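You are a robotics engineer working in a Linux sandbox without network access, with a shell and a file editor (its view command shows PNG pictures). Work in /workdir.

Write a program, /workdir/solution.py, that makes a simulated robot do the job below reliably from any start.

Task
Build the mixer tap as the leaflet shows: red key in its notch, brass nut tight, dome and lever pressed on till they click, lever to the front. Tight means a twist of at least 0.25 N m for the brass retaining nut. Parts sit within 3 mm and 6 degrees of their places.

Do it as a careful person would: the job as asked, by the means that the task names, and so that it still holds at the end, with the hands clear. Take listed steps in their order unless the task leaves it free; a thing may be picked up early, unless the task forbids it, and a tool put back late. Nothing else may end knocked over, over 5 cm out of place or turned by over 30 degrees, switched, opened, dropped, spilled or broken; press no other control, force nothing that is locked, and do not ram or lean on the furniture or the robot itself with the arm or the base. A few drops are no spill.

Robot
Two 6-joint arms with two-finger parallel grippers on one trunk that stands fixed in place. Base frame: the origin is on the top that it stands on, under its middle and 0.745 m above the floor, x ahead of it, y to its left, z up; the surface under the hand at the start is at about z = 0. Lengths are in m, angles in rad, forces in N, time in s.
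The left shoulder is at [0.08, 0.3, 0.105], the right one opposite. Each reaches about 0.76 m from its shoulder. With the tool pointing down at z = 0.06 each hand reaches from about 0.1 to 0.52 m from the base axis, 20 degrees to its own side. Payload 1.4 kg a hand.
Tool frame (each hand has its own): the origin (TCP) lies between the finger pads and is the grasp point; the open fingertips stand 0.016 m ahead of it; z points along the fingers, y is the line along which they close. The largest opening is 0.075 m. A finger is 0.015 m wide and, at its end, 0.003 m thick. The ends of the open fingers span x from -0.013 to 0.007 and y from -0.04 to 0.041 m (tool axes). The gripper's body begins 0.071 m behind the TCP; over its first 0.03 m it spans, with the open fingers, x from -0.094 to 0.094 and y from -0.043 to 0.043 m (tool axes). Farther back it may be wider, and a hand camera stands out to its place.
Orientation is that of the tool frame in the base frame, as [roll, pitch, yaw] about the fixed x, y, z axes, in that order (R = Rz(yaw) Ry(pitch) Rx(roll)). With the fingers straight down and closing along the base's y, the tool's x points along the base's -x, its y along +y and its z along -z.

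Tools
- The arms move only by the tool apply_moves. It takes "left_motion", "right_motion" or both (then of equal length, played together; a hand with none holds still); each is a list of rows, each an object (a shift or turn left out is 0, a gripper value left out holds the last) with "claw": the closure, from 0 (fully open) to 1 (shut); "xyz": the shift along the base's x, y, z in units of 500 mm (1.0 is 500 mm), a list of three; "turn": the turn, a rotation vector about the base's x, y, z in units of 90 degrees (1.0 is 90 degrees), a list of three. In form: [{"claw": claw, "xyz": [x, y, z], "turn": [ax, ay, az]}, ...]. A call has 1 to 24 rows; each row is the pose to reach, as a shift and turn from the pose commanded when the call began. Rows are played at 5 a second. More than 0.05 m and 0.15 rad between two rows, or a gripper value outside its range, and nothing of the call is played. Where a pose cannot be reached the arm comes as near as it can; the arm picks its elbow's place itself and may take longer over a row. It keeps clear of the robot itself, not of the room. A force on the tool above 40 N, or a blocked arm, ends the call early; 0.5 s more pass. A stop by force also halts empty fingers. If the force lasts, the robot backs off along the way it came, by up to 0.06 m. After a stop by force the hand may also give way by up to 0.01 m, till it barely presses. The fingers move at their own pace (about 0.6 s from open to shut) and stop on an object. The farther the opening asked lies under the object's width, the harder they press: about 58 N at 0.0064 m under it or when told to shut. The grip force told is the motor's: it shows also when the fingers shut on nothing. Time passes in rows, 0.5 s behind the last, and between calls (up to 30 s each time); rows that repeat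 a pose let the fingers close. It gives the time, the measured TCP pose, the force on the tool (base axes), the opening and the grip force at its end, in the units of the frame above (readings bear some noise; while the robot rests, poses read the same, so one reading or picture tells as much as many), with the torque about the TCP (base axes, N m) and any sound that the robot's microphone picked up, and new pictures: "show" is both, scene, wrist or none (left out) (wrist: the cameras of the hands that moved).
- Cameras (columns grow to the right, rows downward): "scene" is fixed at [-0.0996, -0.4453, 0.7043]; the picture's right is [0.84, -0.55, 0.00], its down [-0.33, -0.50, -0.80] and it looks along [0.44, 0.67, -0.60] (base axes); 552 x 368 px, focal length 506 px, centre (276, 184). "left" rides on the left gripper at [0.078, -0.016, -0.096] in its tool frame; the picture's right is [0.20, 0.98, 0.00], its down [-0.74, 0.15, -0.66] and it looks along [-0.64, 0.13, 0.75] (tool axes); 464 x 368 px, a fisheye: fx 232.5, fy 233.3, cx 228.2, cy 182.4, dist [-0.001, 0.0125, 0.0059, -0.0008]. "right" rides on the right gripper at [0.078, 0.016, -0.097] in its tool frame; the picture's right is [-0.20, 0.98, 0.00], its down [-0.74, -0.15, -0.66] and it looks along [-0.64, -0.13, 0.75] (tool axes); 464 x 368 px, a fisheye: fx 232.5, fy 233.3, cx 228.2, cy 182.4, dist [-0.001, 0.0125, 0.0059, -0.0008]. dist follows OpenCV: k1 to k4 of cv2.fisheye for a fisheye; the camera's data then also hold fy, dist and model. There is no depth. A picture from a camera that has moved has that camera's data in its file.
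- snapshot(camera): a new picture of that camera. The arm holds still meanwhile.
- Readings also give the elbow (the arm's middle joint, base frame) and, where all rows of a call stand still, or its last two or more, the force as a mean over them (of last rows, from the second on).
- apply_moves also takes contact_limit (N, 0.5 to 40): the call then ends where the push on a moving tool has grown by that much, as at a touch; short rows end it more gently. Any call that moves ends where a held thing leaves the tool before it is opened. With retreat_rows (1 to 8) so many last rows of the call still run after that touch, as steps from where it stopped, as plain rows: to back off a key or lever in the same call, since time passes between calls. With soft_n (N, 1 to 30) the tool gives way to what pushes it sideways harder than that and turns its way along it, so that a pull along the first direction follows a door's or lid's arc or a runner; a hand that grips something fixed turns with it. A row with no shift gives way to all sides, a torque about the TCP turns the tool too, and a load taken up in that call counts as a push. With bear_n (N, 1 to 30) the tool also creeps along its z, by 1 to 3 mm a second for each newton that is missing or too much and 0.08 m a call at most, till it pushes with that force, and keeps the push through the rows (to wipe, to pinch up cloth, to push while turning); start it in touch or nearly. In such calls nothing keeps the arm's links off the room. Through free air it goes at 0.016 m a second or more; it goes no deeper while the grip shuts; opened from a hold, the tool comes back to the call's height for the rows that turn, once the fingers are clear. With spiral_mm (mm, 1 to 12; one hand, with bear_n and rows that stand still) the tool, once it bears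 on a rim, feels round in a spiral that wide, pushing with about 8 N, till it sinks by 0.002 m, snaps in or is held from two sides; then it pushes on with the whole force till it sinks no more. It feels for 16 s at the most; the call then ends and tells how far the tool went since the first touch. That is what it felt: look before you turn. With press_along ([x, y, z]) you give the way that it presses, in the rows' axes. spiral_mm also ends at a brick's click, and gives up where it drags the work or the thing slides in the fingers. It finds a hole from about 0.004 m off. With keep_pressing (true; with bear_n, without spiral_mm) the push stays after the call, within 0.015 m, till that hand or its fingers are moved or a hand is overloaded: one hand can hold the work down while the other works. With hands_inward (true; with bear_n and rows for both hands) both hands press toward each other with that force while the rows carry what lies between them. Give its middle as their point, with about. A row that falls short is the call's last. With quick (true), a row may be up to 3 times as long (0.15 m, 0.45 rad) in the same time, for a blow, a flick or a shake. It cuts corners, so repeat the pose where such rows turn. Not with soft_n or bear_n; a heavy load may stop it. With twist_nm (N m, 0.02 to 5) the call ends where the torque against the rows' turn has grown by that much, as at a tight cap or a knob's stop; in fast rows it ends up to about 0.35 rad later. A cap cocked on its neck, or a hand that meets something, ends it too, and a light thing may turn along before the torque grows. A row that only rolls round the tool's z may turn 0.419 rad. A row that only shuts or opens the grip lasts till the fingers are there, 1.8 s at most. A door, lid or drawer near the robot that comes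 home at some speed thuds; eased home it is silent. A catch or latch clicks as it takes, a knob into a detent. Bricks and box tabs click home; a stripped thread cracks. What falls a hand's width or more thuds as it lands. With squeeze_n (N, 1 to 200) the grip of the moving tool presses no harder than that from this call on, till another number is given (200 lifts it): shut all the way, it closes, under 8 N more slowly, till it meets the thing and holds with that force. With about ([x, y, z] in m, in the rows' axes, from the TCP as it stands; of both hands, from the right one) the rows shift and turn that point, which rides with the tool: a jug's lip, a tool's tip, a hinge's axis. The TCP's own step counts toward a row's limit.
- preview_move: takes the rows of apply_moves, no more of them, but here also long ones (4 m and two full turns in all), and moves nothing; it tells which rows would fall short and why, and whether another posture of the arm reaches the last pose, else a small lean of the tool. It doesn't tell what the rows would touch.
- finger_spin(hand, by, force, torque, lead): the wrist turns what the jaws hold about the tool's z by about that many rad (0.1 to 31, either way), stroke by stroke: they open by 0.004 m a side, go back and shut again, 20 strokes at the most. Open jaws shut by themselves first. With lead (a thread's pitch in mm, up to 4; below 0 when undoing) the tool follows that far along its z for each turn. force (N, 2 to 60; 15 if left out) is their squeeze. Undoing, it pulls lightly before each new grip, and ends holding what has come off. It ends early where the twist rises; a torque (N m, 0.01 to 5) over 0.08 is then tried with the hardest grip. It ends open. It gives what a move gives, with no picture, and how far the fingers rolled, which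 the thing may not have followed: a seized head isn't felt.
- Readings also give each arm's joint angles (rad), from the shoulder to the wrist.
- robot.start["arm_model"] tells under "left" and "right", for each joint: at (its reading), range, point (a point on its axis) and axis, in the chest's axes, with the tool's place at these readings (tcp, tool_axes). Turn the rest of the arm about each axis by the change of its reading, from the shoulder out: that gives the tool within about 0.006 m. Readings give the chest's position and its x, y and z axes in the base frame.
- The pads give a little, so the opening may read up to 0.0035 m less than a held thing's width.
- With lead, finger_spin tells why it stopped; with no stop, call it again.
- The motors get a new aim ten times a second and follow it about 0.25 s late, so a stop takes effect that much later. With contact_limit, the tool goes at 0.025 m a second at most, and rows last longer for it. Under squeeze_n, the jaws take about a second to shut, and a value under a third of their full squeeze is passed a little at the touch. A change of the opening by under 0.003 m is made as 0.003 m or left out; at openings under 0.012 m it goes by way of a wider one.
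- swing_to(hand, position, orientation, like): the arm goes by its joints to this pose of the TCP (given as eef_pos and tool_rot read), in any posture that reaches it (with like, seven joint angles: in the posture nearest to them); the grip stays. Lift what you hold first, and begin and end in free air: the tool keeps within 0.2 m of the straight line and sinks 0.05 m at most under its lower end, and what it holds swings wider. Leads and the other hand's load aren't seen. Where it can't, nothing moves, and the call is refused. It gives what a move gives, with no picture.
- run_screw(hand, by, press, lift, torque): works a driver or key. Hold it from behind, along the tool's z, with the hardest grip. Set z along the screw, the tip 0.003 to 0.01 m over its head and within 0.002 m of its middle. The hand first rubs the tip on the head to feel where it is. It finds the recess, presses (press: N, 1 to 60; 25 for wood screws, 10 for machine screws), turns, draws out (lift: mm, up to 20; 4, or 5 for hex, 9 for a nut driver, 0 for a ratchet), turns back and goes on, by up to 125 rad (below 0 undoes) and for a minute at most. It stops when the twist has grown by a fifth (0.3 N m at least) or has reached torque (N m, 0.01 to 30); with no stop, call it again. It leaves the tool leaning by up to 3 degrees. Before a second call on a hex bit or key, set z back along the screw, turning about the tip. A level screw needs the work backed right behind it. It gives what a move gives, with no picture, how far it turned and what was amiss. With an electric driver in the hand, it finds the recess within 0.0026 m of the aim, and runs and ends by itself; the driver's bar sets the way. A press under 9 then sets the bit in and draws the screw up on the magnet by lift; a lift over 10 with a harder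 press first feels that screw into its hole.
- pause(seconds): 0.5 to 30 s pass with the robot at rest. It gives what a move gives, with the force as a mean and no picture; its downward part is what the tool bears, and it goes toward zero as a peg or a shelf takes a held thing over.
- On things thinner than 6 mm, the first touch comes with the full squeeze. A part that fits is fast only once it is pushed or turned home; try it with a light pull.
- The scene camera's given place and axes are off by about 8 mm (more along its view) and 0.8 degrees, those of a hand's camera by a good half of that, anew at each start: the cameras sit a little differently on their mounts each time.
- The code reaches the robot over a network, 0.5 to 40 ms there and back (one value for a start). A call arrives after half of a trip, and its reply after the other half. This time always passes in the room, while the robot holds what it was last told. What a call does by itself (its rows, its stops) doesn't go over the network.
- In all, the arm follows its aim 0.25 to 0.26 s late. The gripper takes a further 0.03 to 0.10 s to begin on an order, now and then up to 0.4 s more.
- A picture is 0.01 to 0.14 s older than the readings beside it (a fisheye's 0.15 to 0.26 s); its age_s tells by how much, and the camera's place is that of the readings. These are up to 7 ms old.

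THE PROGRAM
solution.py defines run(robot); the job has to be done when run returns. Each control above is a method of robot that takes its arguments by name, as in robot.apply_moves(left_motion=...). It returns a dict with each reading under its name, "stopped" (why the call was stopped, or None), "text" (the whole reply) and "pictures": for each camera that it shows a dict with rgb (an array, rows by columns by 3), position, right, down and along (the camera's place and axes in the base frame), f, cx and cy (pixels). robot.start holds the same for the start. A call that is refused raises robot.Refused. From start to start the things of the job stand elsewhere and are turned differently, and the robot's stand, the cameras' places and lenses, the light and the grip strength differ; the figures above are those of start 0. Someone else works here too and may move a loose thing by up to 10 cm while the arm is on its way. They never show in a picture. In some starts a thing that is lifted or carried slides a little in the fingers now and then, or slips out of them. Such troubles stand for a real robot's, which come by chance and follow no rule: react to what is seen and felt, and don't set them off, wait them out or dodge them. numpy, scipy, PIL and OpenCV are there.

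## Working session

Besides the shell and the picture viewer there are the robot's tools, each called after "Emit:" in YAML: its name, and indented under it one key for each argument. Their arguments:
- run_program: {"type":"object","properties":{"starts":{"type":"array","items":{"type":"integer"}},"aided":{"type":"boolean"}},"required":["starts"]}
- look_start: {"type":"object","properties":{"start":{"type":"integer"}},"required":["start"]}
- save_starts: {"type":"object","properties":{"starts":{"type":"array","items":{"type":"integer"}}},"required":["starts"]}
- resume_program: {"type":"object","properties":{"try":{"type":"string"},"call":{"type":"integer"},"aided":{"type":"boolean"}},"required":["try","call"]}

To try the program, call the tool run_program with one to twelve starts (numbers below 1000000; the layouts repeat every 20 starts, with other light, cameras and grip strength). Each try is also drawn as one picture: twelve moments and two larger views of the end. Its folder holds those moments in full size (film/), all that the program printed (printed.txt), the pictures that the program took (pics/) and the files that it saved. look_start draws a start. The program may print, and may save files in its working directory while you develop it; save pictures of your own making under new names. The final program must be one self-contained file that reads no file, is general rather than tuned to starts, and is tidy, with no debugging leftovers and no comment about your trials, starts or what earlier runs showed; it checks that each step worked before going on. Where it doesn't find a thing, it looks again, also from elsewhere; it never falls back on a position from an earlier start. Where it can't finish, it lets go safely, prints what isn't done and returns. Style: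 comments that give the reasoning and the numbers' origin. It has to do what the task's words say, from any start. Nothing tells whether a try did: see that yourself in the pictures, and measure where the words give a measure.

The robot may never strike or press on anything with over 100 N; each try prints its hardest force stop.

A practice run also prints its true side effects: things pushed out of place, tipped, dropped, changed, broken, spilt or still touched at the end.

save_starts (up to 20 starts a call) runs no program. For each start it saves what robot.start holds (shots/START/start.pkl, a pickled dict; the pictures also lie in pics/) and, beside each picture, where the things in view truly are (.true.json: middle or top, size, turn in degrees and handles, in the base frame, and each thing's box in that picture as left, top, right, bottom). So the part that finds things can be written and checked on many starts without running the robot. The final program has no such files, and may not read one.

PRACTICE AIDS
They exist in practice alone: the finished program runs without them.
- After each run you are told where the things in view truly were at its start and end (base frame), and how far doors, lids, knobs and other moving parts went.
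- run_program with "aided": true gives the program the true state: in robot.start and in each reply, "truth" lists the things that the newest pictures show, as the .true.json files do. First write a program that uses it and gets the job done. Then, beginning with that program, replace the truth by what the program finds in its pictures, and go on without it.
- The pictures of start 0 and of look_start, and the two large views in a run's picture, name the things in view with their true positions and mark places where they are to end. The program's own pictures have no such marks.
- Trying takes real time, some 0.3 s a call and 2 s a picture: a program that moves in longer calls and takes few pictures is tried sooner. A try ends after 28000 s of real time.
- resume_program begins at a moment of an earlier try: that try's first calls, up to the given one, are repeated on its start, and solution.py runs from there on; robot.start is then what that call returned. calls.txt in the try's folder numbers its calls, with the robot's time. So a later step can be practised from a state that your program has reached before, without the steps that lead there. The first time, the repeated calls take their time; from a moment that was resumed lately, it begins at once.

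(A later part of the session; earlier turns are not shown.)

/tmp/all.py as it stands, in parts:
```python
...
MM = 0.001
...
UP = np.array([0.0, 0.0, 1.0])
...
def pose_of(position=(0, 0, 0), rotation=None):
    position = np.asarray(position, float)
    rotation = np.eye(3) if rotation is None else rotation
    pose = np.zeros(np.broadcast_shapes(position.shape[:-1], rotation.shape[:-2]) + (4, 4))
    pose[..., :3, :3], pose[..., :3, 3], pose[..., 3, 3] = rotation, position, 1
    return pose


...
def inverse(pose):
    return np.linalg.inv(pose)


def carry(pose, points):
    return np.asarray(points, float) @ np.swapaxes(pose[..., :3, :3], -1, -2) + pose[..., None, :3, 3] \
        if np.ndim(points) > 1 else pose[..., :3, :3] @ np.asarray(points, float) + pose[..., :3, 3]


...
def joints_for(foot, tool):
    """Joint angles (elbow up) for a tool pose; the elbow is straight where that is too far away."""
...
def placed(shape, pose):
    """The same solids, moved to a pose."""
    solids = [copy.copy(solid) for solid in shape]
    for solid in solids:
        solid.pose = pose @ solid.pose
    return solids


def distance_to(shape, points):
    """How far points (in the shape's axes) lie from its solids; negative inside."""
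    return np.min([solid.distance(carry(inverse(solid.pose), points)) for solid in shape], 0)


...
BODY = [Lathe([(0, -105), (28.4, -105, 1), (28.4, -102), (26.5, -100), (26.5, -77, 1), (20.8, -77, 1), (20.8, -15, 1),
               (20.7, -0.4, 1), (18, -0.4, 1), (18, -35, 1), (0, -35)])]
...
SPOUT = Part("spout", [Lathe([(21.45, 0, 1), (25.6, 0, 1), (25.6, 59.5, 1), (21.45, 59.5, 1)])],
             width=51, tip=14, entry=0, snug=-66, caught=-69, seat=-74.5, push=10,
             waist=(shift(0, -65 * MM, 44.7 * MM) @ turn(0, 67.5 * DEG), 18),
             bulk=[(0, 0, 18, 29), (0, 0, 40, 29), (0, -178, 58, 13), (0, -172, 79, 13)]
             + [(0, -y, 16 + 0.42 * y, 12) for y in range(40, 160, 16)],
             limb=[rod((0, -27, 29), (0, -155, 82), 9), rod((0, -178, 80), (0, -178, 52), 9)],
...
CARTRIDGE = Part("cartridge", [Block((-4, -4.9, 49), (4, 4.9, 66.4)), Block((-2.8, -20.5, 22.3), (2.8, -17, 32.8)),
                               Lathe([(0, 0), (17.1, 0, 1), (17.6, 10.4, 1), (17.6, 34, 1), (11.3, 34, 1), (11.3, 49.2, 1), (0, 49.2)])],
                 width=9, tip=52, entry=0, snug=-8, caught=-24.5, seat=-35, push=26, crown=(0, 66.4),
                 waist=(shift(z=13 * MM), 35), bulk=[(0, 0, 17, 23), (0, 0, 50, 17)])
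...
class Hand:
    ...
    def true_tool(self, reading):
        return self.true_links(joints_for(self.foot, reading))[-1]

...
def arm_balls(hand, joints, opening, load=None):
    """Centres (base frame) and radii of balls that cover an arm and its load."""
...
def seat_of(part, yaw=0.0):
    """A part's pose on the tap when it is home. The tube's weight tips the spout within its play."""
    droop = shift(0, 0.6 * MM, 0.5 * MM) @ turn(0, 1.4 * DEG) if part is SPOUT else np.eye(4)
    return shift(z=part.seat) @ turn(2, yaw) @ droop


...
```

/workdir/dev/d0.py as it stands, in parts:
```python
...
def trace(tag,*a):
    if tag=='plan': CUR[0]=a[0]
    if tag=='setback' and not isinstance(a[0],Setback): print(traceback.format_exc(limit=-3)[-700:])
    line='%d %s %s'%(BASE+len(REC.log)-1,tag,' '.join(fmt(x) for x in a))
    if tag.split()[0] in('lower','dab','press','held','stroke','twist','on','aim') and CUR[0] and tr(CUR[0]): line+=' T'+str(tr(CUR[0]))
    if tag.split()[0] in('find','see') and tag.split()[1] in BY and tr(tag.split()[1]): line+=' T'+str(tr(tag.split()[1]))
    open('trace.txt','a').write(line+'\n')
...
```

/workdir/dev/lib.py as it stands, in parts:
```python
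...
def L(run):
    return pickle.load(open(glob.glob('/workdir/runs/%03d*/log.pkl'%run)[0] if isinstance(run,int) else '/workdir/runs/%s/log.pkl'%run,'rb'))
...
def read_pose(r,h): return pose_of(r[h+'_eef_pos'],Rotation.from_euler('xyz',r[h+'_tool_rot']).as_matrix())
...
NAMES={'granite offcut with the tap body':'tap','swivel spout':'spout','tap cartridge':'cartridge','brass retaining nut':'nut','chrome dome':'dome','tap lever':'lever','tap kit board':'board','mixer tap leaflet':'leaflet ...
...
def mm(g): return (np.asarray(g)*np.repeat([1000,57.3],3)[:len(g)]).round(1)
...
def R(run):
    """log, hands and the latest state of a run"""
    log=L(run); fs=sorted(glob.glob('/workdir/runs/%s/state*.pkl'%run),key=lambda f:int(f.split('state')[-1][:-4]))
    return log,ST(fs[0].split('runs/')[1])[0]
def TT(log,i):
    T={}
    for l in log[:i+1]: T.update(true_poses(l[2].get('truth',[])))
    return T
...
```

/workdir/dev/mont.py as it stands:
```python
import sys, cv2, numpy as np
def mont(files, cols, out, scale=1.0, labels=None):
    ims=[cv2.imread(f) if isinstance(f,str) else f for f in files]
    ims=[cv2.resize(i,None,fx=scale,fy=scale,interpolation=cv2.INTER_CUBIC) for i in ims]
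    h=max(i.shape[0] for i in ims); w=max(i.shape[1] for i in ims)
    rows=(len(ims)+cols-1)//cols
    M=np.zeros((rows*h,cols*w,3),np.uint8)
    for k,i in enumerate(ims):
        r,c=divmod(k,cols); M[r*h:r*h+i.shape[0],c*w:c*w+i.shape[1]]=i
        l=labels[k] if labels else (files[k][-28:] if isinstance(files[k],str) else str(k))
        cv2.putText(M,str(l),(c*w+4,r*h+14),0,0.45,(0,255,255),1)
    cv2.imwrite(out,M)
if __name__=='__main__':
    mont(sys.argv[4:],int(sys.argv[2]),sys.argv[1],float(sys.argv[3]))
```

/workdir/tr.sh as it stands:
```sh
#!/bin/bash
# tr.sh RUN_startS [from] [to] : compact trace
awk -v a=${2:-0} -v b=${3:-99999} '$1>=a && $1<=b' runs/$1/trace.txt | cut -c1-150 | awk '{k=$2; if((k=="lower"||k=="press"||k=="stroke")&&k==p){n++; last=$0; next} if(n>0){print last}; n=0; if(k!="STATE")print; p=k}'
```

```bash
cd /workdir && cat > /tmp/a.py <<'EOF'
exec(open('/workdir/dev/lib.py').read())
log,hands=R('032_start37'); h=hands['right']
for i in list(range(323,340))+list(range(392,402)):
    n,kw,r=log[i]; rows=kw.get('right_motion')
    if not rows: continue
    t=h.true_tool(read_pose(r,'right')); 
    print(i,len(rows),mm(np.array(rows[0].get('xyz',[0,0,0]))*0.5),rows[0].get('claw'),mm(t[:3,3]),r['right_contact_force'],r['right_gripper_width'],np.round(joints_for(h.foot,read_pose(r,'right')),2))
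EOF
OMP_NUM_THREADS=1 python3 /tmp/a.py;  f() { ./tr.sh $1 $2 $3 | grep -v "^[0-9]* \(lower\|press\|stroke\|dab\|see tap\)" | cut -c1-135; }; echo 35; f 032_start35 40 125 | grep -v "find \(lever\|dome\|nut\|cart\)"; echo 41; f 032_start41 40 100 | grep -v "find \(lever\|dome\|nut\|cart\)"; f 032_start41 310 | grep -v "find \(lever\|dome\|cart\)"
```

```text
323 11 [ 18.4  25.8 -11.2] None [ 325.4 -176.4  111.8] [4.1, 1.5, 3.1] 0.0668 [ 0.34 -0.06  0.35 -0.53  0.42  1.12]
324 2 [0. 0. 0.] None [ 325.3 -176.2  111.4] [0.4, 0.0, 0.7] 0.0668 [ 0.34 -0.06  0.35 -0.53  0.41  1.12]
325 2 [  1.2  -0.8 -14.1] None [ 328.  -178.3   83.7] [2.6, 1.4, 0.1] 0.0668 [ 0.3  -0.08  0.49 -0.68  0.47  1.15]
326 2 [0. 0. 0.] None [ 328.  -178.3   83.6] [1.1, 0.5, 0.2] 0.0668 [ 0.3  -0.08  0.49 -0.69  0.47  1.15]
327 1 [  0.1   1.9 -22.6] None [ 329.  -175.9   71.8] [-0.3, -4.8, 7.7] 0.0669 [ 0.32 -0.05  0.52 -0.73  0.45  1.14]
328 1 [ -0.8  -0.7 -10.7] None [ 329.  -175.2   70.9] [1.5, -9.9, 13.3] 0.0669 [ 0.32 -0.05  0.52 -0.73  0.45  1.14]
329 1 [-0.6 -1.  -6.8] None [ 328.8 -174.8   70.1] [-1.7, -11.2, 16.8] 0.0669 [ 0.32 -0.05  0.52 -0.73  0.45  1.14]
330 1 [-0.5 -1.2 -6.3] None [ 328.5 -174.6   69.6] [-3.0, -13.8, 20.3] 0.0671 [ 0.32 -0.05  0.52 -0.73  0.45  1.14]
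331 1 [-0.2 -1.4 -5.9] None [ 328.2 -173.9   67. ] [-2.9, -13.2, 21.0] 0.0671 [ 0.32 -0.04  0.52 -0.74  0.46  1.14]
332 2 [0. 0. 0.] None [ 328.1 -173.9   67. ] [-2.9, -13.2, 21.2] 0.0671 [ 0.32 -0.04  0.52 -0.74  0.46  1.14]
333 1 [-0.1 -4.  -5.1] None [ 327.9 -174.5   65.7] [-3.1, -17.0, 23.2] 0.0671 [ 0.32 -0.03  0.52 -0.73  0.46  1.14]
334 1 [ 0.1 -3.4 -3.7] None [ 327.8 -176.1   67.1] [-2.4, -20.2, 28.7] 0.0671 [ 0.33 -0.04  0.52 -0.73  0.43  1.12]
335 1 [ 0.1 -1.2 -3.6] None [ 327.8 -176.4   66.7] [-5.1, -18.9, 28.5] 0.0671 [ 0.33 -0.04  0.52 -0.73  0.43  1.12]
336 1 [ 0.1 -1.  -3.4] None [ 327.6 -176.    66.2] [-8.5, -20.8, 31.0] 0.0671 [ 0.33 -0.04  0.52 -0.73  0.43  1.13]
337 1 [ 0.3 -1.4 -2.9] None [ 321.4 -173.1   72.2] [-1.4, -1.8, 1.8] 0.0668 [ 0.33 -0.05  0.51 -0.7   0.47  1.13]
339 1 [ 0.  0. -0.] None [ 325.1 -174.7   71.8] [0.1, -2.1, 2.3] 0.0668 [ 0.33 -0.05  0.51 -0.71  0.45  1.13]
392 1 [ 1.5 -0.8 -2. ] None [ 326.4 -175.5   64.3] [-4.2, -4.5, 8.5] 0.0671 [ 0.33 -0.01  0.49 -0.68  0.45  1.25]
393 2 [0. 0. 0.] None [ 326.4 -175.5   64.3] [-2.8, -3.9, 7.9] 0.0671 [ 0.33 -0.01  0.49 -0.68  0.45  1.25]
394 1 [ 2.2 -0.7 -3.7] None [ 326.  -175.8   64. ] [-4.0, -8.1, 10.8] 0.0671 [ 0.33 -0.    0.49 -0.67  0.45  1.25]
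395 1 [ 2.6 -0.4 -3.4] None [ 326.1 -176.9   64.3] [-5.6, -9.7, 13.6] 0.0672 [ 0.34  0.    0.48 -0.66  0.43  1.25]
396 1 [ 1.7  0.4 -2.5] None [ 326.1 -177.    64. ] [-5.5, -9.2, 14.4] 0.0673 [ 0.34  0.    0.48 -0.66  0.43  1.25]
397 1 [ 1.7  0.5 -2.3] None [ 326.1 -176.9   63.9] [-2.6, -11.2, 19.4] 0.0673 [ 0.34  0.01  0.48 -0.65  0.43  1.25]
398 1 [ 1.7  0.4 -2.2] None [ 326.  -177.1   63.4] [-5.3, -10.8, 18.1] 0.0673 [ 0.34  0.01  0.48 -0.66  0.43  1.25]
399 2 [0. 0. 0.] 1.0 [ 314.  -178.2   62.2] [-7.1, -13.2, 18.1] 0.0475 [ 0.35  0.    0.49 -0.62  0.44  1.25]
400 3 [ 5.1  0.3 17.2] None [ 353.7 -183.1   85.8] [0.0, -1.4, -1.5] 0.0475 [ 0.35  0.04  0.35 -0.61  0.31  1.23]
401 2 [0. 0. 0.] None [ 356.1 -182.3   85.9] [-1.1, -0.1, -1.1] 0.0475 [ 0.35  0.04  0.35 -0.62  0.31  1.22]
35
40 see spout [-0.5 1.1 0.7 0.8 0 0.3] 0.47 T([0.31, 0.375, 0.038], -22.0, 15, -0.034)
44 held [-0.1 0.4 -1.5 0.4 -0.4 0.5] 0.49 T([0.297, 0.361, 0.079], -22.0, 14, 0.008)
47 held [0.1 0.1 0.5 0.7 -5.4 -0.6] 0.54 T([0.33, 0.176, 0.208], -168.0, 5, 0.153)
47 setback the spout has slipped too far in the fingers
63 tap [346.5 94.2 145.5 -0 -0 -166.7] 0.49
65 held [-0.2 -0 -0.3 -0.8 0.4 0.4] 0.53 T([0.335, 0.331, 0.084], -92.0, 14, 0.013)
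76 plan spout left 1.14 20.00 True False
79 see spout [-0.6 -0.8 1 -0.3 0.2 -0.6] 0.45 T([0.355, 0.334, 0.038], -91.0, 16, -0.036)
82 see spout [-0.3 -0.5 0.1 -0.5 -0 -0.2] 0.45 T([0.355, 0.334, 0.038], -91.0, 16, -0.036)
85 see spout [0.1 0.2 -0.5 -0.2 0.5 0.4] 0.36 T([0.355, 0.334, 0.038], -91.0, 16, -0.036)
89 held [0.1 0.3 -0.3 0.4 -0.9 0.1] 0.51 T([0.334, 0.335, 0.077], -91.0, 14, 0.007)
91 held [2.5 0.1 4.2 0.2 -5 -0.4] 0.23 T([0.329, 0.164, 0.158], -153.0, 44, 0.05)
91 setback the spout has slipped in the fingers
106 tap [346.1 94.4 145.8 -0 -0 -166.4] 0.42
41
40 see spout [0.1 0 -0.3 -0.2 -0 -0.1] 0.57 T([0.385, 0.404, 0.037], 51.0, 16, -0.036)
43 see spout [-0.2 0.4 -0 0.3 -0.1 0.6] 0.55 T([0.385, 0.404, 0.037], 51.0, 16, -0.036)
47 held [0.1 0.3 -0.8 0.6 -0.4 0.4] 0.64 T([0.392, 0.397, 0.076], 51.0, 17, 0.001)
49 held [0.2 -0 0 0.5 0.2 1.2] 0.62 T([0.332, 0.066, 0.211], 77.0, 4, 0.159)
53 held [0.1 0.2 -0.1 -0.2 0.1 0] 0.60 T([0.337, 0.065, 0.201], 79.0, 1, 0.155)
56 held [-0.3 -0 0.3 0 -0 0] 0.59 T([0.336, 0.064, 0.195], 79.0, 0, 0.148)
67 held [1.2 -0 -2.8 0.7 11.2 -0] 0.54 T([0.342, 0.057, 0.161], 75.0, 14, 0.091)
67 setback the spout has slipped in the fingers on its way down
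83 tap [256.9 81.7 144.6 -0.4 0.1 145.4] 0.49
85 held [-0.1 -0.1 2.6 1 4.7 2.8] 0.73 T([0.333, 0.048, 0.202], 66.0, 5, 0.146)
90 held [-0.1 -0 0.1 0.8 0 1.1] 0.71 T([0.332, 0.051, 0.203], 69.0, 1, 0.156)
93 held [-0.1 0 0.1 -0.1 0 0.1] 0.76 T([0.333, 0.055, 0.196], 71.0, 1, 0.149)
313 tap [256.4 82 146.1 0.1 -0.3 145.4] 0.44
313 find nut [259 79.8 130.2 -12.3 -13.1 -138.4] 0.44 1.00 T([0.463, 0.016, 0.016], -172.0, 180, 0.009)
325 find nut [259.3 80.7 129.2 -11.5 -14.5 -138.2] 0.49 1.00 T([0.463, 0.016, 0.016], -172.0, 180, 0.009)
325 plan nut left 1.42 24.00 True False
328 see nut [-4.2 1.2 -7.7 -1.6 -1.9 0.6] 0.53 T([0.463, 0.016, 0.016], -172.0, 180, 0.009)
331 see nut [0.2 0.3 0.8 -0.3 -1.2 0.3] 0.48 T([0.463, 0.016, 0.016], -172.0, 180, 0.009)
334 see nut [0.9 -0.6 -0.3 -0.8 -1.4 0.4] 0.51 T([0.463, 0.016, 0.016], -172.0, 180, 0.009)
338 setback the nut is not between the fingers
371 tap [252.9 89 143.8 0.1 -0.3 142.9] 0.37
375 tap [252.9 89 143.8 0.1 -0.3 142.9] 0.37
379 tap [252.9 89 143.8 0.1 -0.3 142.9] 0.37
382 tap [252.9 89 143.8 0.1 -0.3 142.9] 0.37
```

```bash
cd /workdir && cat > /tmp/a.py <<'EOF'
exec(open('/workdir/dev/lib.py').read())
log,hands=R('032_start37'); h=hands['right']; sd='right'
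for i in (326,327,330,336,393,398,399,400):
    r=log[i][2]; T=TT(log,i)
    t={NAMES.get(t['name']):t for l in log[:i+1] for t in l[2].get('truth',[])}
    d=t['spout']['centre'][:2]-T['tap'][:2,3]; tap=pose_of(T['tap'][:3,3]); sp=tap@seat_of(SPOUT,np.arctan2(d[0],-d[1]))
    tool=h.true_tool(read_pose(r,sd)); q=joints_for(h.foot,read_pose(r,sd)); c,rad=arm_balls(h,q,r[sd+'_gripper_width'])
    sh=BODY+placed(SPOUT.shape,inverse(tap)@sp)+placed(CARTRIDGE.shape,seat_of(CARTRIDGE))
    dist=distance_to(sh,carry(inverse(tap),c))-rad; k=dist.argmin()
    f=lambda P:' '.join(str((p*1000).round().astype(int).tolist()) for p in P)
    print(i,'room %.1f'%(dist[k]*1000),f([carry(inverse(tool),c[k])]),'axis z=-40,-15,0,14,31:',f(carry(inverse(tool)@tap,np.outer([-40,-15,0,14,31],UP)*MM)),'tube',f(carry(inverse(tool)@sp,np.array([(0,-30,30),(0,-60,43),(0,-90,55)])*MM)),r[sd+'_contact_force'],r[sd+'_moment'],t['tap']['centre'])
print(tool)
EOF
OMP_NUM_THREADS=1 python3 /tmp/a.py
cat > /tmp/b.py <<'EOF'
exec(open('/workdir/dev/lib.py').read())
import collections
W=collections.defaultdict(list)
for f in sorted(glob.glob('/workdir/runs/03[12]_*/log.pkl')):
    run=f.split('/')[-2]; log=L(run); cur=None
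    for l in open('/workdir/runs/%s/trace.txt'%run):
        w=l.split()
        if w[1]=='plan': cur=w[2]+(' waist' if w[-1]=='True' and len(w)>7 and w[-2] in('True','False') else '')
        if w[1]=='held' and cur:
            n,kw,r=log[int(w[0])]; sd='left' if 'left_motion' in kw else 'right'; W[cur].append(r[sd+'_gripper_width']*1000)
    del log
for k,v in W.items(): print(k,len(v),np.percentile(v,[0,2,50,98,100]).round(1))
EOF
OMP_NUM_THREADS=1 python3 /tmp/b.py
```

```text
326 room 19.1 [-36, 43, -52] axis z=-40,-15,0,14,31: [-67, 40, 13] [-79, 40, -9] [-86, 39, -22] [-93, 39, -34] [-101, 38, -49] tube [-68, 11, 20] [-78, -20, 12] [-87, -50, 6] [1.1, 0.5, 0.2] [-0.04, 0.02, -0.04] [0.338, -0.11, 0.078]
327 room 11.8 [-36, 43, -52] axis z=-40,-15,0,14,31: [-70, 41, 1] [-82, 40, -21] [-89, 40, -35] [-96, 40, -47] [-104, 39, -62] tube [-72, 11, 8] [-81, -19, 0] [-90, -49, -8] [-0.3, -4.8, 7.7] [0.84, 0.14, 0.25] [0.338, -0.11, 0.078]
330 room 10.2 [-36, 44, -52] axis z=-40,-15,0,14,31: [-70, 40, -2] [-82, 40, -24] [-89, 40, -37] [-96, 39, -49] [-104, 39, -64] tube [-72, 11, 5] [-82, -19, -3] [-92, -49, -10] [-3.0, -13.8, 20.3] [2.16, 0.5, 0.67] [0.338, -0.11, 0.078]
336 room 10.3 [-36, 44, -52] axis z=-40,-15,0,14,31: [-73, 40, -5] [-85, 40, -28] [-92, 40, -41] [-98, 40, -54] [-106, 39, -69] tube [-75, 10, 1] [-85, -20, -7] [-94, -50, -15] [-8.5, -20.8, 31.0] [3.64, 0.77, 1.0] [0.338, -0.109, 0.077]
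393 room 15.1 [-36, 44, -52] axis z=-40,-15,0,14,31: [-77, 32, -5] [-89, 32, -28] [-96, 31, -41] [-102, 31, -53] [-110, 31, -69] tube [-76, 2, 0] [-83, -29, -11] [-89, -59, -20] [-2.8, -3.9, 7.9] [0.64, 0.19, 0.27] [0.338, -0.109, 0.078]
398 room 14.5 [-68, 32, -93] axis z=-40,-15,0,14,31: [-79, 32, -7] [-90, 32, -30] [-96, 32, -43] [-102, 32, -56] [-109, 32, -71] tube [-78, 2, -2] [-85, -29, -13] [-91, -59, -23] [-5.3, -10.8, 18.1] [1.8, 0.44, 0.69] [0.338, -0.109, 0.077]
399 room 15.6 [-68, 32, -93] axis z=-40,-15,0,14,31: [-80, 20, -8] [-91, 22, -30] [-97, 22, -44] [-103, 23, -56] [-110, 24, -72] tube [-79, -10, -4] [-86, -40, -16] [-92, -69, -27] [-7.1, -13.2, 18.1] [2.03, 0.23, 0.63] [0.338, -0.109, 0.077]
400 room 17.3 [-68, 32, -93] axis z=-40,-15,0,14,31: [-77, 58, 4] [-85, 56, -19] [-90, 55, -33] [-95, 54, -46] [-101, 53, -62] tube [-76, 29, 11] [-82, -2, 3] [-87, -33, -5] [0.0, -1.4, -1.5] [-0.05, 0.07, 0.03] [0.339, -0.109, 0.078]
[[ 0.0285 -0.9976  0.0635  0.3537]
 [-0.9387 -0.0049  0.3447 -0.1831]
 [-0.3435 -0.0694 -0.9366  0.0858]
 [ 0.      0.      0.      1.    ]]
spout 97 [50.5 50.7 51.4 51.6 51.6]
cartridge 83 [ 7.8  7.8  8.2 10.1 10.1]
nut 77 [47.1 47.1 47.9 48.3 48.3]
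dome 81 [53.7 53.7 54.4 54.6 54.6]
lever 90 [39.6 39.7 39.8 40.  40. ]
nut waist 4 [47.2 47.2 47.4 47.5 47.5]
spout waist 9 [18.9 18.9 19.1 51.5 51.5]
cartridge waist 12 [ 8.   8.  21.5 33.8 33.8]
dome waist 4 [54.6 54.6 54.6 54.6 54.6]
lever waist 4 [39.  39.  39.4 39.8 39.8]
```

```bash
cd /workdir && wc -l src/*.py && cat build.sh && cat src/00_head.py src/10_math.py src/20_view.py
```

```text
    10 src/00_head.py
   172 src/10_math.py
   327 src/20_view.py
   106 src/30_parts.py
   185 src/40_calib.py
   207 src/50_rig.py
    85 src/60_survey.py
   375 src/65_find.py
   188 src/70_plan.py
    81 src/75_rescue.py
   148 src/80_steps.py
   622 src/90_job.py
  2506 total
#!/bin/bash
# build.sh            -> final program (trace/mark lines stripped)
# build.sh NAME       -> sources + recorder + dev/d0.py + dev/NAME.py (may define dev(robot))
cd /workdir
if [ -z "$1" ]; then cat src/*.py | grep -vE '^\s*(trace|mark)\(' > solution.py
else cat src/*.py dev/rec.py dev/d0.py dev/$1.py > solution.py; fi
python3 -m py_compile solution.py && wc -l solution.py
"""Build the mixer tap as its leaflet shows: spout, cartridge, nut, dome, lever.

The arms read their own pose degrees off and the fits have about a millimetre
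of play. So the program first measures the arms' errors from the hands'
pictures, and then steers by models of the parts that it lays on the edges in
those pictures. Each step is checked by sight, feel or sound. After a setback
the hands draw back, everything is found anew and the step is tried again.

Units are m, rad and N, except where a comment says mm.
"""
import collections
import copy
import functools
import itertools

import cv2
import numpy as np
from scipy.spatial.transform import Rotation

MM = 0.001
DEG = np.pi / 180
UP = np.array([0.0, 0.0, 1.0])


class Setback(Exception):
    """A step did not work out; the text says what was seen or felt."""


# Pictures that show nothing usable can also end in an error of the numerics.
MISHAPS = (Setback, ArithmeticError, LookupError, ValueError, cv2.error)


# ---------------------------------------------------------------- poses
# A pose is a 4 x 4 matrix. All helpers also take stacks of them.

def pose_of(position=(0, 0, 0), rotation=None):
    position = np.asarray(position, float)
    rotation = np.eye(3) if rotation is None else rotation
    pose = np.zeros(np.broadcast_shapes(position.shape[:-1], rotation.shape[:-2]) + (4, 4))
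    pose[..., :3, :3], pose[..., :3, 3], pose[..., 3, 3] = rotation, position, 1
    return pose


def shift(x=0.0, y=0.0, z=0.0):
    return pose_of(np.stack(np.broadcast_arrays(x, y, z), -1))


def turn(axis, angle):
    """The pose that turns about x (0), y (1) or z (2)."""
    i, j = (axis + 1) % 3, (axis + 2) % 3
    pose = np.tile(np.eye(4), np.shape(angle) + (1, 1))
    pose[..., i, i] = pose[..., j, j] = np.cos(angle)
    pose[..., j, i], pose[..., i, j] = np.sin(angle), -np.sin(angle)
    return pose


def twist(values):
    """The pose for a shift (first three values) and a rotation vector."""
    values = np.asarray(values, float)
    return pose_of(values[:3], cv2.Rodrigues(values[3:].copy())[0])


def inverse(pose):
    return np.linalg.inv(pose)


def carry(pose, points):
    return np.asarray(points, float) @ np.swapaxes(pose[..., :3, :3], -1, -2) + pose[..., None, :3, 3] \
        if np.ndim(points) > 1 else pose[..., :3, :3] @ np.asarray(points, float) + pose[..., :3, 3]


def gap(start, goal):
    """Shift and rotation vector from one pose to another, in base axes."""
    spin = Rotation.from_matrix(goal[:3, :3] @ start[:3, :3].T).as_rotvec()
    return np.r_[goal[:3, 3] - start[:3, 3], spin]


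def moved(pose, change):
    """The pose after a change as gap() gives it."""
    return pose_of(pose[:3, 3] + change[:3], twist(change)[:3, :3] @ pose[:3, :3])


def blend(start, goal, steps):
    change = gap(start, goal)
    return np.array([moved(start, change * k / steps) for k in range(1, steps + 1)])


def yaw_of(pose):
    return np.arctan2(pose[1, 0] - pose[0, 1], pose[0, 0] + pose[1, 1])


def lean_of(pose):
    return np.arccos(np.clip(pose[2, 2], -1, 1))


def wrap(angle):
    return (angle + np.pi) % (2 * np.pi) - np.pi


def unit(vectors):
    return vectors / (np.linalg.norm(vectors, axis=-1, keepdims=True) + 1e-12)


def length(vectors):
    return np.linalg.norm(vectors, axis=-1)


# ---------------------------------------------------------------- arm kinematics
# Link sizes and joint ranges are those of robot.start["arm_model"], with the
# angles counted from the posture "upper arm upright, fingers straight down".

FINGERS_DOWN = turn(1, np.pi)
SHOULDER = np.array([0.02, 0.0, 0.105])
UPPER_ARM = 0.264
FOREARM = np.array([0.245, 0.0, 0.06])
WRIST_DROP = 0.074
WRIST_TO_TCP = np.array([0.044, 0.0, 0.1663])
JOINT_LOW = np.array([-2.58, -1.536, -1.3, -3.107, -1.536, -2.059])     # the elbow is straight at -1.33
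JOINT_HIGH = np.array([2.58, 2.059, 1.483, -0.035, 1.536, 2.059])


def links(foot, joints):
    """Poses of the five joints from the shoulder on, and of the tool, at these angles."""
    q = np.moveaxis(np.asarray(joints, float), -1, 0)
    shoulder = shift(*foot) @ turn(2, q[0]) @ shift(*SHOULDER) @ turn(1, q[1])
    elbow = shoulder @ shift(z=UPPER_ARM) @ turn(1, q[2])
    pitch = elbow @ shift(*FOREARM) @ turn(1, q[3])
    side = pitch @ shift(z=-WRIST_DROP) @ turn(0, q[4])
    roll = side @ turn(2, q[5])
    return shoulder, elbow, pitch, side, roll, roll @ FINGERS_DOWN @ shift(*WRIST_TO_TCP)


def tool_at(foot, joints):
    return links(foot, joints)[-1]


def weight_torques(joints):
    """Roughly what the arm's weight loads each joint with (N m): 7 N each at elbow, wrist and hand."""
    frames = links(np.zeros(3), joints)
    weights = [frames[1][..., :3, 3], frames[2][..., :3, 3], carry(frames[5], (-0.02, 0, -0.11))]
    torques = np.zeros(np.shape(joints))
    for k, axis in enumerate((1, 1, 1, 0, 2)):
        for centre in weights[min(k, 2):]:
            torques[..., k + 1] += 7 * (np.cross(UP, centre - frames[k][..., :3, 3]) * frames[k][..., :3, axis]).sum(-1)
    return torques


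def jacobian(joints, point):
    """Shift of a point (from the foot) and turn of the tool for each joint's turn."""
    frames = (np.eye(4),) + links(np.zeros(3), joints)
    axes = np.array([frame[:3, axis] for frame, axis in zip(frames, (2, 1, 1, 1, 0, 2))])
    return np.hstack([np.cross(axes, point - np.array(frames)[:6, :3, 3]), axes]).T


def joints_for(foot, tool):
    """Joint angles (elbow up) for a tool pose; the elbow is straight where that is too far away."""
    centre = carry(tool, -WRIST_TO_TCP) - foot
    swing = np.arctan2(centre[..., 1], centre[..., 0])
    r = turn(2, -swing) @ tool @ FINGERS_DOWN
    pitch = np.arctan2(r[..., 0, 2], r[..., 2, 2])
    side = -np.arcsin(np.clip(r[..., 1, 2], -1, 1))
    roll = np.arctan2(r[..., 1, 0], r[..., 1, 1])
    out = np.hypot(centre[..., 0], centre[..., 1]) + WRIST_DROP * np.sin(pitch) - SHOULDER[0]
    high = centre[..., 2] + WRIST_DROP * np.cos(pitch) - SHOULDER[2]
    fore = length(FOREARM)
    bend = np.arccos(np.clip((out ** 2 + high ** 2 - UPPER_ARM ** 2 - fore ** 2) / (2 * UPPER_ARM * fore), -1, 1))
    lift = np.arctan2(out, high) - np.arctan2(fore * np.sin(bend), UPPER_ARM + fore * np.cos(bend))
    elbow = bend - np.arctan2(FOREARM[0], FOREARM[2])
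    return np.stack([swing, lift, elbow, pitch - lift - elbow, side, roll], -1)


def joint_room(joints, straightest=JOINT_LOW[2]):
    """Least distance of any joint from its end stop; negative where out of reach."""
    return np.minimum(np.minimum(joints - JOINT_LOW, JOINT_HIGH - joints).min(-1), joints[..., 2] - straightest)


def leaning(heading, lean):
    """Tool orientation whose fingers lean from straight down toward a heading.

    The jaws then close level, and the camera looks from the near side.
    """
    return turn(2, heading) @ turn(1, -np.asarray(lean)) @ FINGERS_DOWN


# ---------------------------------------------------------------- pictures

class View:
    """A picture with the best known pose of its camera (axes: right, down, along)."""

    def __init__(self, picture):
        self.rgb = np.asarray(picture["rgb"])
        self.focal = np.array([picture["f"], picture.get("fy", picture["f"])])
        self.centre = np.array([picture["cx"], picture["cy"]])
        self.bend = np.r_[picture["dist"][::-1], 1] if picture.get("model") == "fisheye" else None
        u, _, v = np.linalg.svd(np.column_stack([picture[k] for k in ("right", "down", "along")]))
        self.pose = pose_of(picture["position"], u @ v)
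        self.hand = self.reading = self.opening = self.tool = None

        # Brightness and two colour differences, doubled: brass and bare board
        # often differ in colour alone.
        red, green, blue = np.moveaxis(cv2.GaussianBlur(self.rgb.astype(np.float32), (0, 0), 0.6), -1, 0)
        grey = (red + green + blue) / 3
        self.tones = np.dstack([grey, red - green, (red + green) / 2 - blue])
        self.in_frame = np.ones(grey.shape, np.uint8)
        if self.bend is not None:
            rows, columns = np.indices(grey.shape)
            self.in_frame[np.hypot(columns - self.centre[0], rows - self.centre[1]) > self.focal[0] * 1.02] = 0
        self.clear = self.in_frame

    @property
    def eye(self):
        return self.pose[:3, 3]

    def project(self, points):
        local = (np.asarray(points, float) - self.eye) @ self.pose[:3, :3]
        if self.bend is None:
            return self.centre + self.focal * local[..., :2] / np.maximum(local[..., 2:], 1e-6)
        across = length(local[..., :2]) + 1e-12
        angle = np.minimum(np.arctan2(across, local[..., 2]), 1.7)
        return self.centre + self.focal * local[..., :2] * (angle * np.polyval(self.bend, angle ** 2) / across)[..., None]

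    def own_rays(self, pixels):
        """Unit rays through pixels, in the camera's axes."""
        flat = (np.asarray(pixels, float) - self.centre) / self.focal
        if self.bend is None:
            return unit(np.concatenate([flat, np.ones_like(flat[..., :1])], -1))
        seen = angle = length(flat)[..., None] + 1e-12
        for _ in range(5):
            angle = seen / np.polyval(self.bend, angle ** 2)
        return np.concatenate([flat * np.sin(angle) / seen, np.cos(angle)], -1)

    def rays(self, pixels):
        return self.own_rays(pixels) @ self.pose[:3, :3].T

    def on_level(self, pixels, height):
        """Where the rays through pixels meet the level plane at this height."""
        rays = self.rays(pixels)
        return self.eye + rays * (height - self.eye[2]) / np.minimum(rays[..., 2:], -1e-3)

    def shows(self, pixels, mask=None):
        return sample(self.clear if mask is None else mask, pixels, cv2.INTER_NEAREST) > 0


def sample(image, pixels, how=cv2.INTER_LINEAR):
    """The image's values at an array of pixels; zero outside it."""
    flat = np.asarray(pixels, np.float32).reshape(-1, 2)
    count = len(flat)
    # cv2.remap wants a map with sides under 32768.
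    grid = np.zeros((count // 1024 + 1, 1024, 2), np.float32)
    grid.reshape(-1, 2)[:count] = flat
    values = cv2.remap(image, grid, None, how)
    return values.reshape((-1,) + image.shape[2:])[:count].reshape(np.shape(pixels)[:-1] + image.shape[2:])


# ---------------------------------------------------------------- shapes
# Every solid gives its contours as seen from an eye (points and directions)
# and tells how far points lie from it.

class Lathe:
    """A solid of revolution about z, from a closed anticlockwise profile.

    The profile's corners are (radius, height) in mm; those with a third
    entry are sharp and show as rings.
    """

    CELL, MARGIN = 0.25, 20

    def __init__(self, profile, pose=None):
        self.pose = np.eye(4) if pose is None else pose
        corners = np.array([corner[:2] for corner in profile], float)
        sharp = [len(corner) > 2 for corner in profile]
        self.rings = corners[sharp] * MM
        sides = np.roll(corners, -1, 0) - corners
        normals = unit(np.column_stack([sides[:, 1], -sides[:, 0]]))
        smooth = unit(normals + np.roll(normals, 1, 0))
        self.walls = []
        for k, side in enumerate(sides):
            following = (k + 1) % len(sides)
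            first = normals[k] if sharp[k] else smooth[k]
            last = normals[k] if sharp[following] else smooth[following]
            if max(first[0], last[0]) > 0.05:
                part = np.linspace(0, 1, int(length(side) / 1.5) + 2)[:, None]
                self.walls.append(((corners[k] + part * side) * MM, unit(first + part * (last - first))))
        self.low = corners[:, 1].min() - self.MARGIN
        cells = np.round((corners - [0, self.low]) / self.CELL).astype(np.int32)
        section = np.zeros(cells.max(0)[::-1] + int(self.MARGIN / self.CELL), np.uint8)
        cv2.fillPoly(section, [cells], 1)
        self.field = (cv2.distanceTransform(1 - section, cv2.DIST_L2, 5)
                      - cv2.distanceTransform(section, cv2.DIST_L2, 5)) * self.CELL * MM

    def contours(self, eye, spacing):
        points, directions = [np.zeros((0, 3))], [np.zeros((0, 3))]
        for radius, height in self.rings:
            angle = np.linspace(0, 2 * np.pi, max(8, int(2 * np.pi * radius / spacing)), endpoint=False)
            points.append(np.column_stack([radius * np.cos(angle), radius * np.sin(angle), np.full_like(angle, height)]))
            directions.append(np.column_stack([-np.sin(angle), np.cos(angle), 0 * angle]))
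        away, bearing = np.hypot(eye[0], eye[1]) + 1e-9, np.arctan2(eye[1], eye[0])
        for places, normals in self.walls:
            # The outline is where the surface's normal is square to the line
            # of sight. Solve for the angle on a fine profile, then thin it out.
            fine = np.linspace(0, len(places) - 1, 12 * len(places))
            r, h, nr, nh = (np.interp(fine, np.arange(len(places)), v) for v in (*places.T, *normals.T))
            cosine = (nr * r + nh * (h - eye[2])) / (np.maximum(nr, 1e-6) * away)
            r, h, nr, nh, cosine = (v[np.abs(cosine) <= 1] for v in (r, h, nr, nh, cosine))
            for hand in (-1, 1) if len(r) > 1 else ():
                angle = bearing + hand * np.arccos(cosine)
                point = np.column_stack([r * np.cos(angle), r * np.sin(angle), h])
                normal = np.column_stack([nr * np.cos(angle), nr * np.sin(angle), nh])
                direction = unit(np.cross(normal, point - eye))
                run = np.r_[0, np.cumsum(np.abs((np.diff(point, axis=0) * direction[1:]).sum(1)))]
                keep = np.unique(np.searchsorted(run, np.arange(spacing / 2, run[-1], spacing)))
                points.append(point[keep])
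                directions.append(direction[keep])
        return np.vstack(points), np.vstack(directions)

    def distance(self, points):
        cells = np.stack([np.hypot(points[..., 0], points[..., 1]) / MM, points[..., 2] / MM - self.low], -1) / self.CELL
        within = np.clip(cells, 0, np.array(self.field.shape[::-1]) - 1)
        return sample(self.field, within, cv2.INTER_NEAREST) + length(cells - within) * self.CELL * MM


class Block:
    """A box between two corners (mm); its edges stop short of rounded corners."""

    def __init__(self, low, high, pose=None, rounded=0.0):
        self.pose = np.eye(4) if pose is None else pose
        self.low, self.high, self.rounded = np.array(low) * MM, np.array(high) * MM, rounded * MM

    def contours(self, eye, spacing):
        points, directions = [], []
        for axis in range(2 if self.rounded else 3):
            first, last = self.low[axis] + self.rounded, self.high[axis] - self.rounded
            count = max(1, int(round((last - first) / spacing)))
            for sides in itertools.product((self.low, self.high), repeat=2):
                edge = np.empty((count, 3))
                edge[:, axis] = first + (np.arange(count) + 0.5) * (last - first) / count
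                for side, other in zip(sides, ((axis + 1) % 3, (axis + 2) % 3)):
                    edge[:, other] = side[other]
                points.append(edge)
                directions.append(np.tile(np.eye(3)[axis], (count, 1)))
        return np.vstack(points), np.vstack(directions)

    def distance(self, points):
        beyond = np.maximum(self.low - points, points - self.high)
        return length(np.maximum(beyond, 0)) + np.minimum(beyond.max(-1), 0)


def rod(start, end, radius):
    """A round bar between two points (mm) whose ends do not show."""
    start, end = np.array(start, float), np.array(end, float)
    along = unit(end - start)
    size = length(end - start)
    axes = np.column_stack([[1, 0, 0], np.cross(along, [1, 0, 0]), along])
    bar = Lathe([(0, 0), (radius, 0, 1), (radius, size, 1), (0, size)], pose_of(start * MM, axes))
    bar.rings = []
    return bar


def placed(shape, pose):
    """The same solids, moved to a pose."""
    solids = [copy.copy(solid) for solid in shape]
    for solid in solids:
        solid.pose = pose @ solid.pose
    return solids


def distance_to(shape, points):
    """How far points (in the shape's axes) lie from its solids; negative inside."""
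    return np.min([solid.distance(carry(inverse(solid.pose), points)) for solid in shape], 0)


def seen_contours(shape, eye, spacing, hiding=()):
    """The contours of a list of solids that an eye can see, in the shape's axes.

    hiding lists other shapes, with their poses in these axes.
    """
    points, directions = [], []
    for solid in shape:
        own, along = solid.contours(carry(inverse(solid.pose), eye), spacing)
        points.append(carry(solid.pose, own))
        directions.append(along @ solid.pose[:3, :3].T)
    points, directions = np.vstack(points), np.vstack(directions)
    # Step toward the eye: finely near by, where the walls are thin.
    steps = np.r_[np.arange(1, 60, 1.2), np.arange(60, 200, 4)] * MM
    sight = points[:, None] + unit(eye - points)[:, None] * np.minimum(steps, length(eye - points)[:, None])[..., None]
    hidden = distance_to(shape, sight).min(1) < -0.6 * MM
    for other, pose in hiding:
        hidden |= distance_to(other, carry(inverse(pose), sight)).min(1) < -0.6 * MM
    return points[~hidden], directions[~hidden]


# ---------------------------------------------------------------- fitting contours to edges

STEP_PX = 0.5


def across_contours(view, points, directions, place, mask=None):
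    """The contour points that the view shows, their pixels, and the normals there."""
    pixels = view.project(place(points))
    along = view.project(place(points + directions * 1e-4)) - pixels
    keep = view.shows(pixels, mask) & (length(along) > 0.005)
    return points[keep], pixels[keep], unit(along[keep])[:, ::-1] * [1, -1]


def edge_peaks(view, pixels, normals, reach, mask=None):
    """Edges across a contour: their offsets (px) and their strengths (0 to 1)."""
    offsets = np.arange(-reach - 1.5, reach + 1.51, STEP_PX)
    line = pixels[:, None] + normals[:, None] * offsets[:, None]
    along = np.column_stack([-normals[:, 1], normals[:, 0]])[:, None]
    strips = np.array([sample(view.tones, line + k * along) for k in (-2, -1, 0, 1, 2)])
    tones = strips.mean(0)
    across = length(tones[:, 2:] - tones[:, :-2])
    # An edge that runs the contour's way changes across it, not along it.
    lengthwise = length(strips[3:].mean(0) - strips[:2].mean(0))[:, 1:-1] / 3
    slope = np.maximum(across - 0.7 * lengthwise, 0) / (tones[:, 1:-1, 0] + 25)
    before, here, after = slope[:, :-2], slope[:, 1:-1], slope[:, 2:]
    peak = (here > before) & (here >= after) & view.shows(line[:, 2:-2], mask)
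    fine = np.clip(0.5 * (before - after) / np.minimum(before - 2 * here + after, -1e-9), -0.5, 0.5)
    # Grain gives slopes of about 0.01, so 0.035 counts as half an edge.
    return offsets[2:-2] + fine * STEP_PX, peak * here ** 2 / (here ** 2 + 0.035 ** 2)


def match_edges(offsets, strengths, slopes, centre, spread, rng, tolerance=0.6):
    """The parameters that lay contour points on edges, and how well each then lies.

    A point moves by slopes @ x pixels. The parameters are scaled so that their
    prior is a unit normal about centre; they are searched within spread of 0.
    """
    order = np.argsort(-strengths, 1)[:, :max(4, offsets.shape[1] // 7)]
    grid = np.arange(offsets.min() - 2, offsets.max() + 2, STEP_PX)
    offsets, strengths = np.take_along_axis(offsets, order, 1), np.take_along_axis(strengths, order, 1)
    rows = np.arange(len(slopes))
    x, scatter = np.zeros(len(centre)), np.eye(len(centre)) * spread ** 2
    widest = np.percentile(length(slopes), 75) * spread
    # Random search, narrowing as the edges are blurred less.
    for blur in np.geomspace(max(widest / 3, 0.8), 0.8, 6) if widest > 0.8 else ():
        table = (strengths[:, None] * np.exp(-0.5 * ((grid[:, None] - offsets[:, None]) / blur) ** 2)).max(2)
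        trials = np.vstack([x, rng.multivariate_normal(x, scatter, 250 * len(x))])
        cells = np.clip(np.rint((trials @ slopes.T - grid[0]) / STEP_PX), 0, len(grid) - 1).astype(int)
        score = table[rows, cells].sum(1) - ((trials - centre) ** 2).sum(1)
        best = trials[np.argsort(-score)[:10 * len(x)]]
        x, scatter = best[0], np.atleast_2d(np.cov(best.T)) * 1.5 + np.eye(len(x)) * 1e-4
    # Then least squares on the nearest edges. Neighbouring points share their
    # errors, so each counts as if it were good to only 1.5 px.
    for blur in np.geomspace(1.0, tolerance, 8):
        support = strengths * np.exp(-0.5 * ((offsets - (slopes @ x)[:, None]) / blur) ** 2)
        nearest = support.argmax(1)
        weighted = slopes.T * support[rows, nearest] / 1.5 ** 2
        x = np.linalg.solve(weighted @ slopes + np.eye(len(x)), weighted @ offsets[rows, nearest] + centre)
    return x, support[rows, nearest]


def fit_contours(views, contours, place, size, start=None, rounds=3, spread=1.0, whole_frame=False):
    """Fit size parameters (each with a unit normal prior) to the edges in views.

    contours(view, x) gives the points and directions to be matched, and
    place(view, x, points) puts such points into the base frame. Returns the
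    parameters and the support (0 to 1) of each point, view by view.
    """
    rng = np.random.default_rng(0)
    x = np.zeros(size) if start is None else np.array(start, float)
    for _ in range(rounds):
        seen = []
        for view in views:
            points, pixels, normals = across_contours(view, *contours(view, x), lambda p: place(view, x, p),
                                                      view.in_frame if whole_frame else None)
            slopes = np.column_stack([((view.project(place(view, x + 1e-3 * e, points)) - pixels) * normals).sum(1)
                                      for e in np.eye(size)]) / 1e-3
            seen.append((pixels, normals, slopes))
        slopes = np.vstack([entry[2] for entry in seen])
        if len(slopes) < 10:
            return x, [np.zeros(0) for _ in views]
        reach = np.ceil(np.clip(2.5 * spread * np.percentile(length(slopes), 90), 3, 40))
        peaks = [edge_peaks(view, pixels, normals, reach, view.in_frame if whole_frame else None)
                 for view, (pixels, normals, _) in zip(views, seen)]
        step, support = match_edges(*(np.vstack(part) for part in zip(*peaks)), slopes, -x, spread, rng)
        x = x + step
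        spread *= 0.3
    return x, np.split(support, np.cumsum([len(entry[0]) for entry in seen])[:-1])


def support_of(fit):
    return fit[1]


def fit_shape(views, shape, guess, doubt, hiding=(), rider=None, pivot=np.eye(4), spacing_px=2.5):
    """The pose of a shape near a guess, and the share of its contours that show.

    doubt gives how far off the guess may be: three shifts and three turns of
    the pivot (a pose in the shape's axes), zero for what is known. If the
    shape rides on something, rider(view) gives that thing's pose and the
    guess is relative to it.
    """
    basis = np.diag(doubt)[:, np.flatnonzero(doubt)]
    before, after = guess @ pivot, inverse(pivot)

    def pose_in(view, x):
        return (np.eye(4) if rider is None else rider(view)) @ before @ twist(basis @ x) @ after

    def contours(view, x):
        back = inverse(pose_in(view, x))
        eye = carry(back, view.eye)
        return seen_contours(shape, eye, spacing_px * length(eye) / view.focal[0],
                             [(other, back @ pose) for other, pose in hiding])

    x, support = fit_contours(views, contours, lambda view, x, points: carry(pose_in(view, x), points),
                              basis.shape[1])
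    support = np.concatenate(support)
    return before @ twist(basis @ x) @ after, support.sum() / max(len(support), 30)
```

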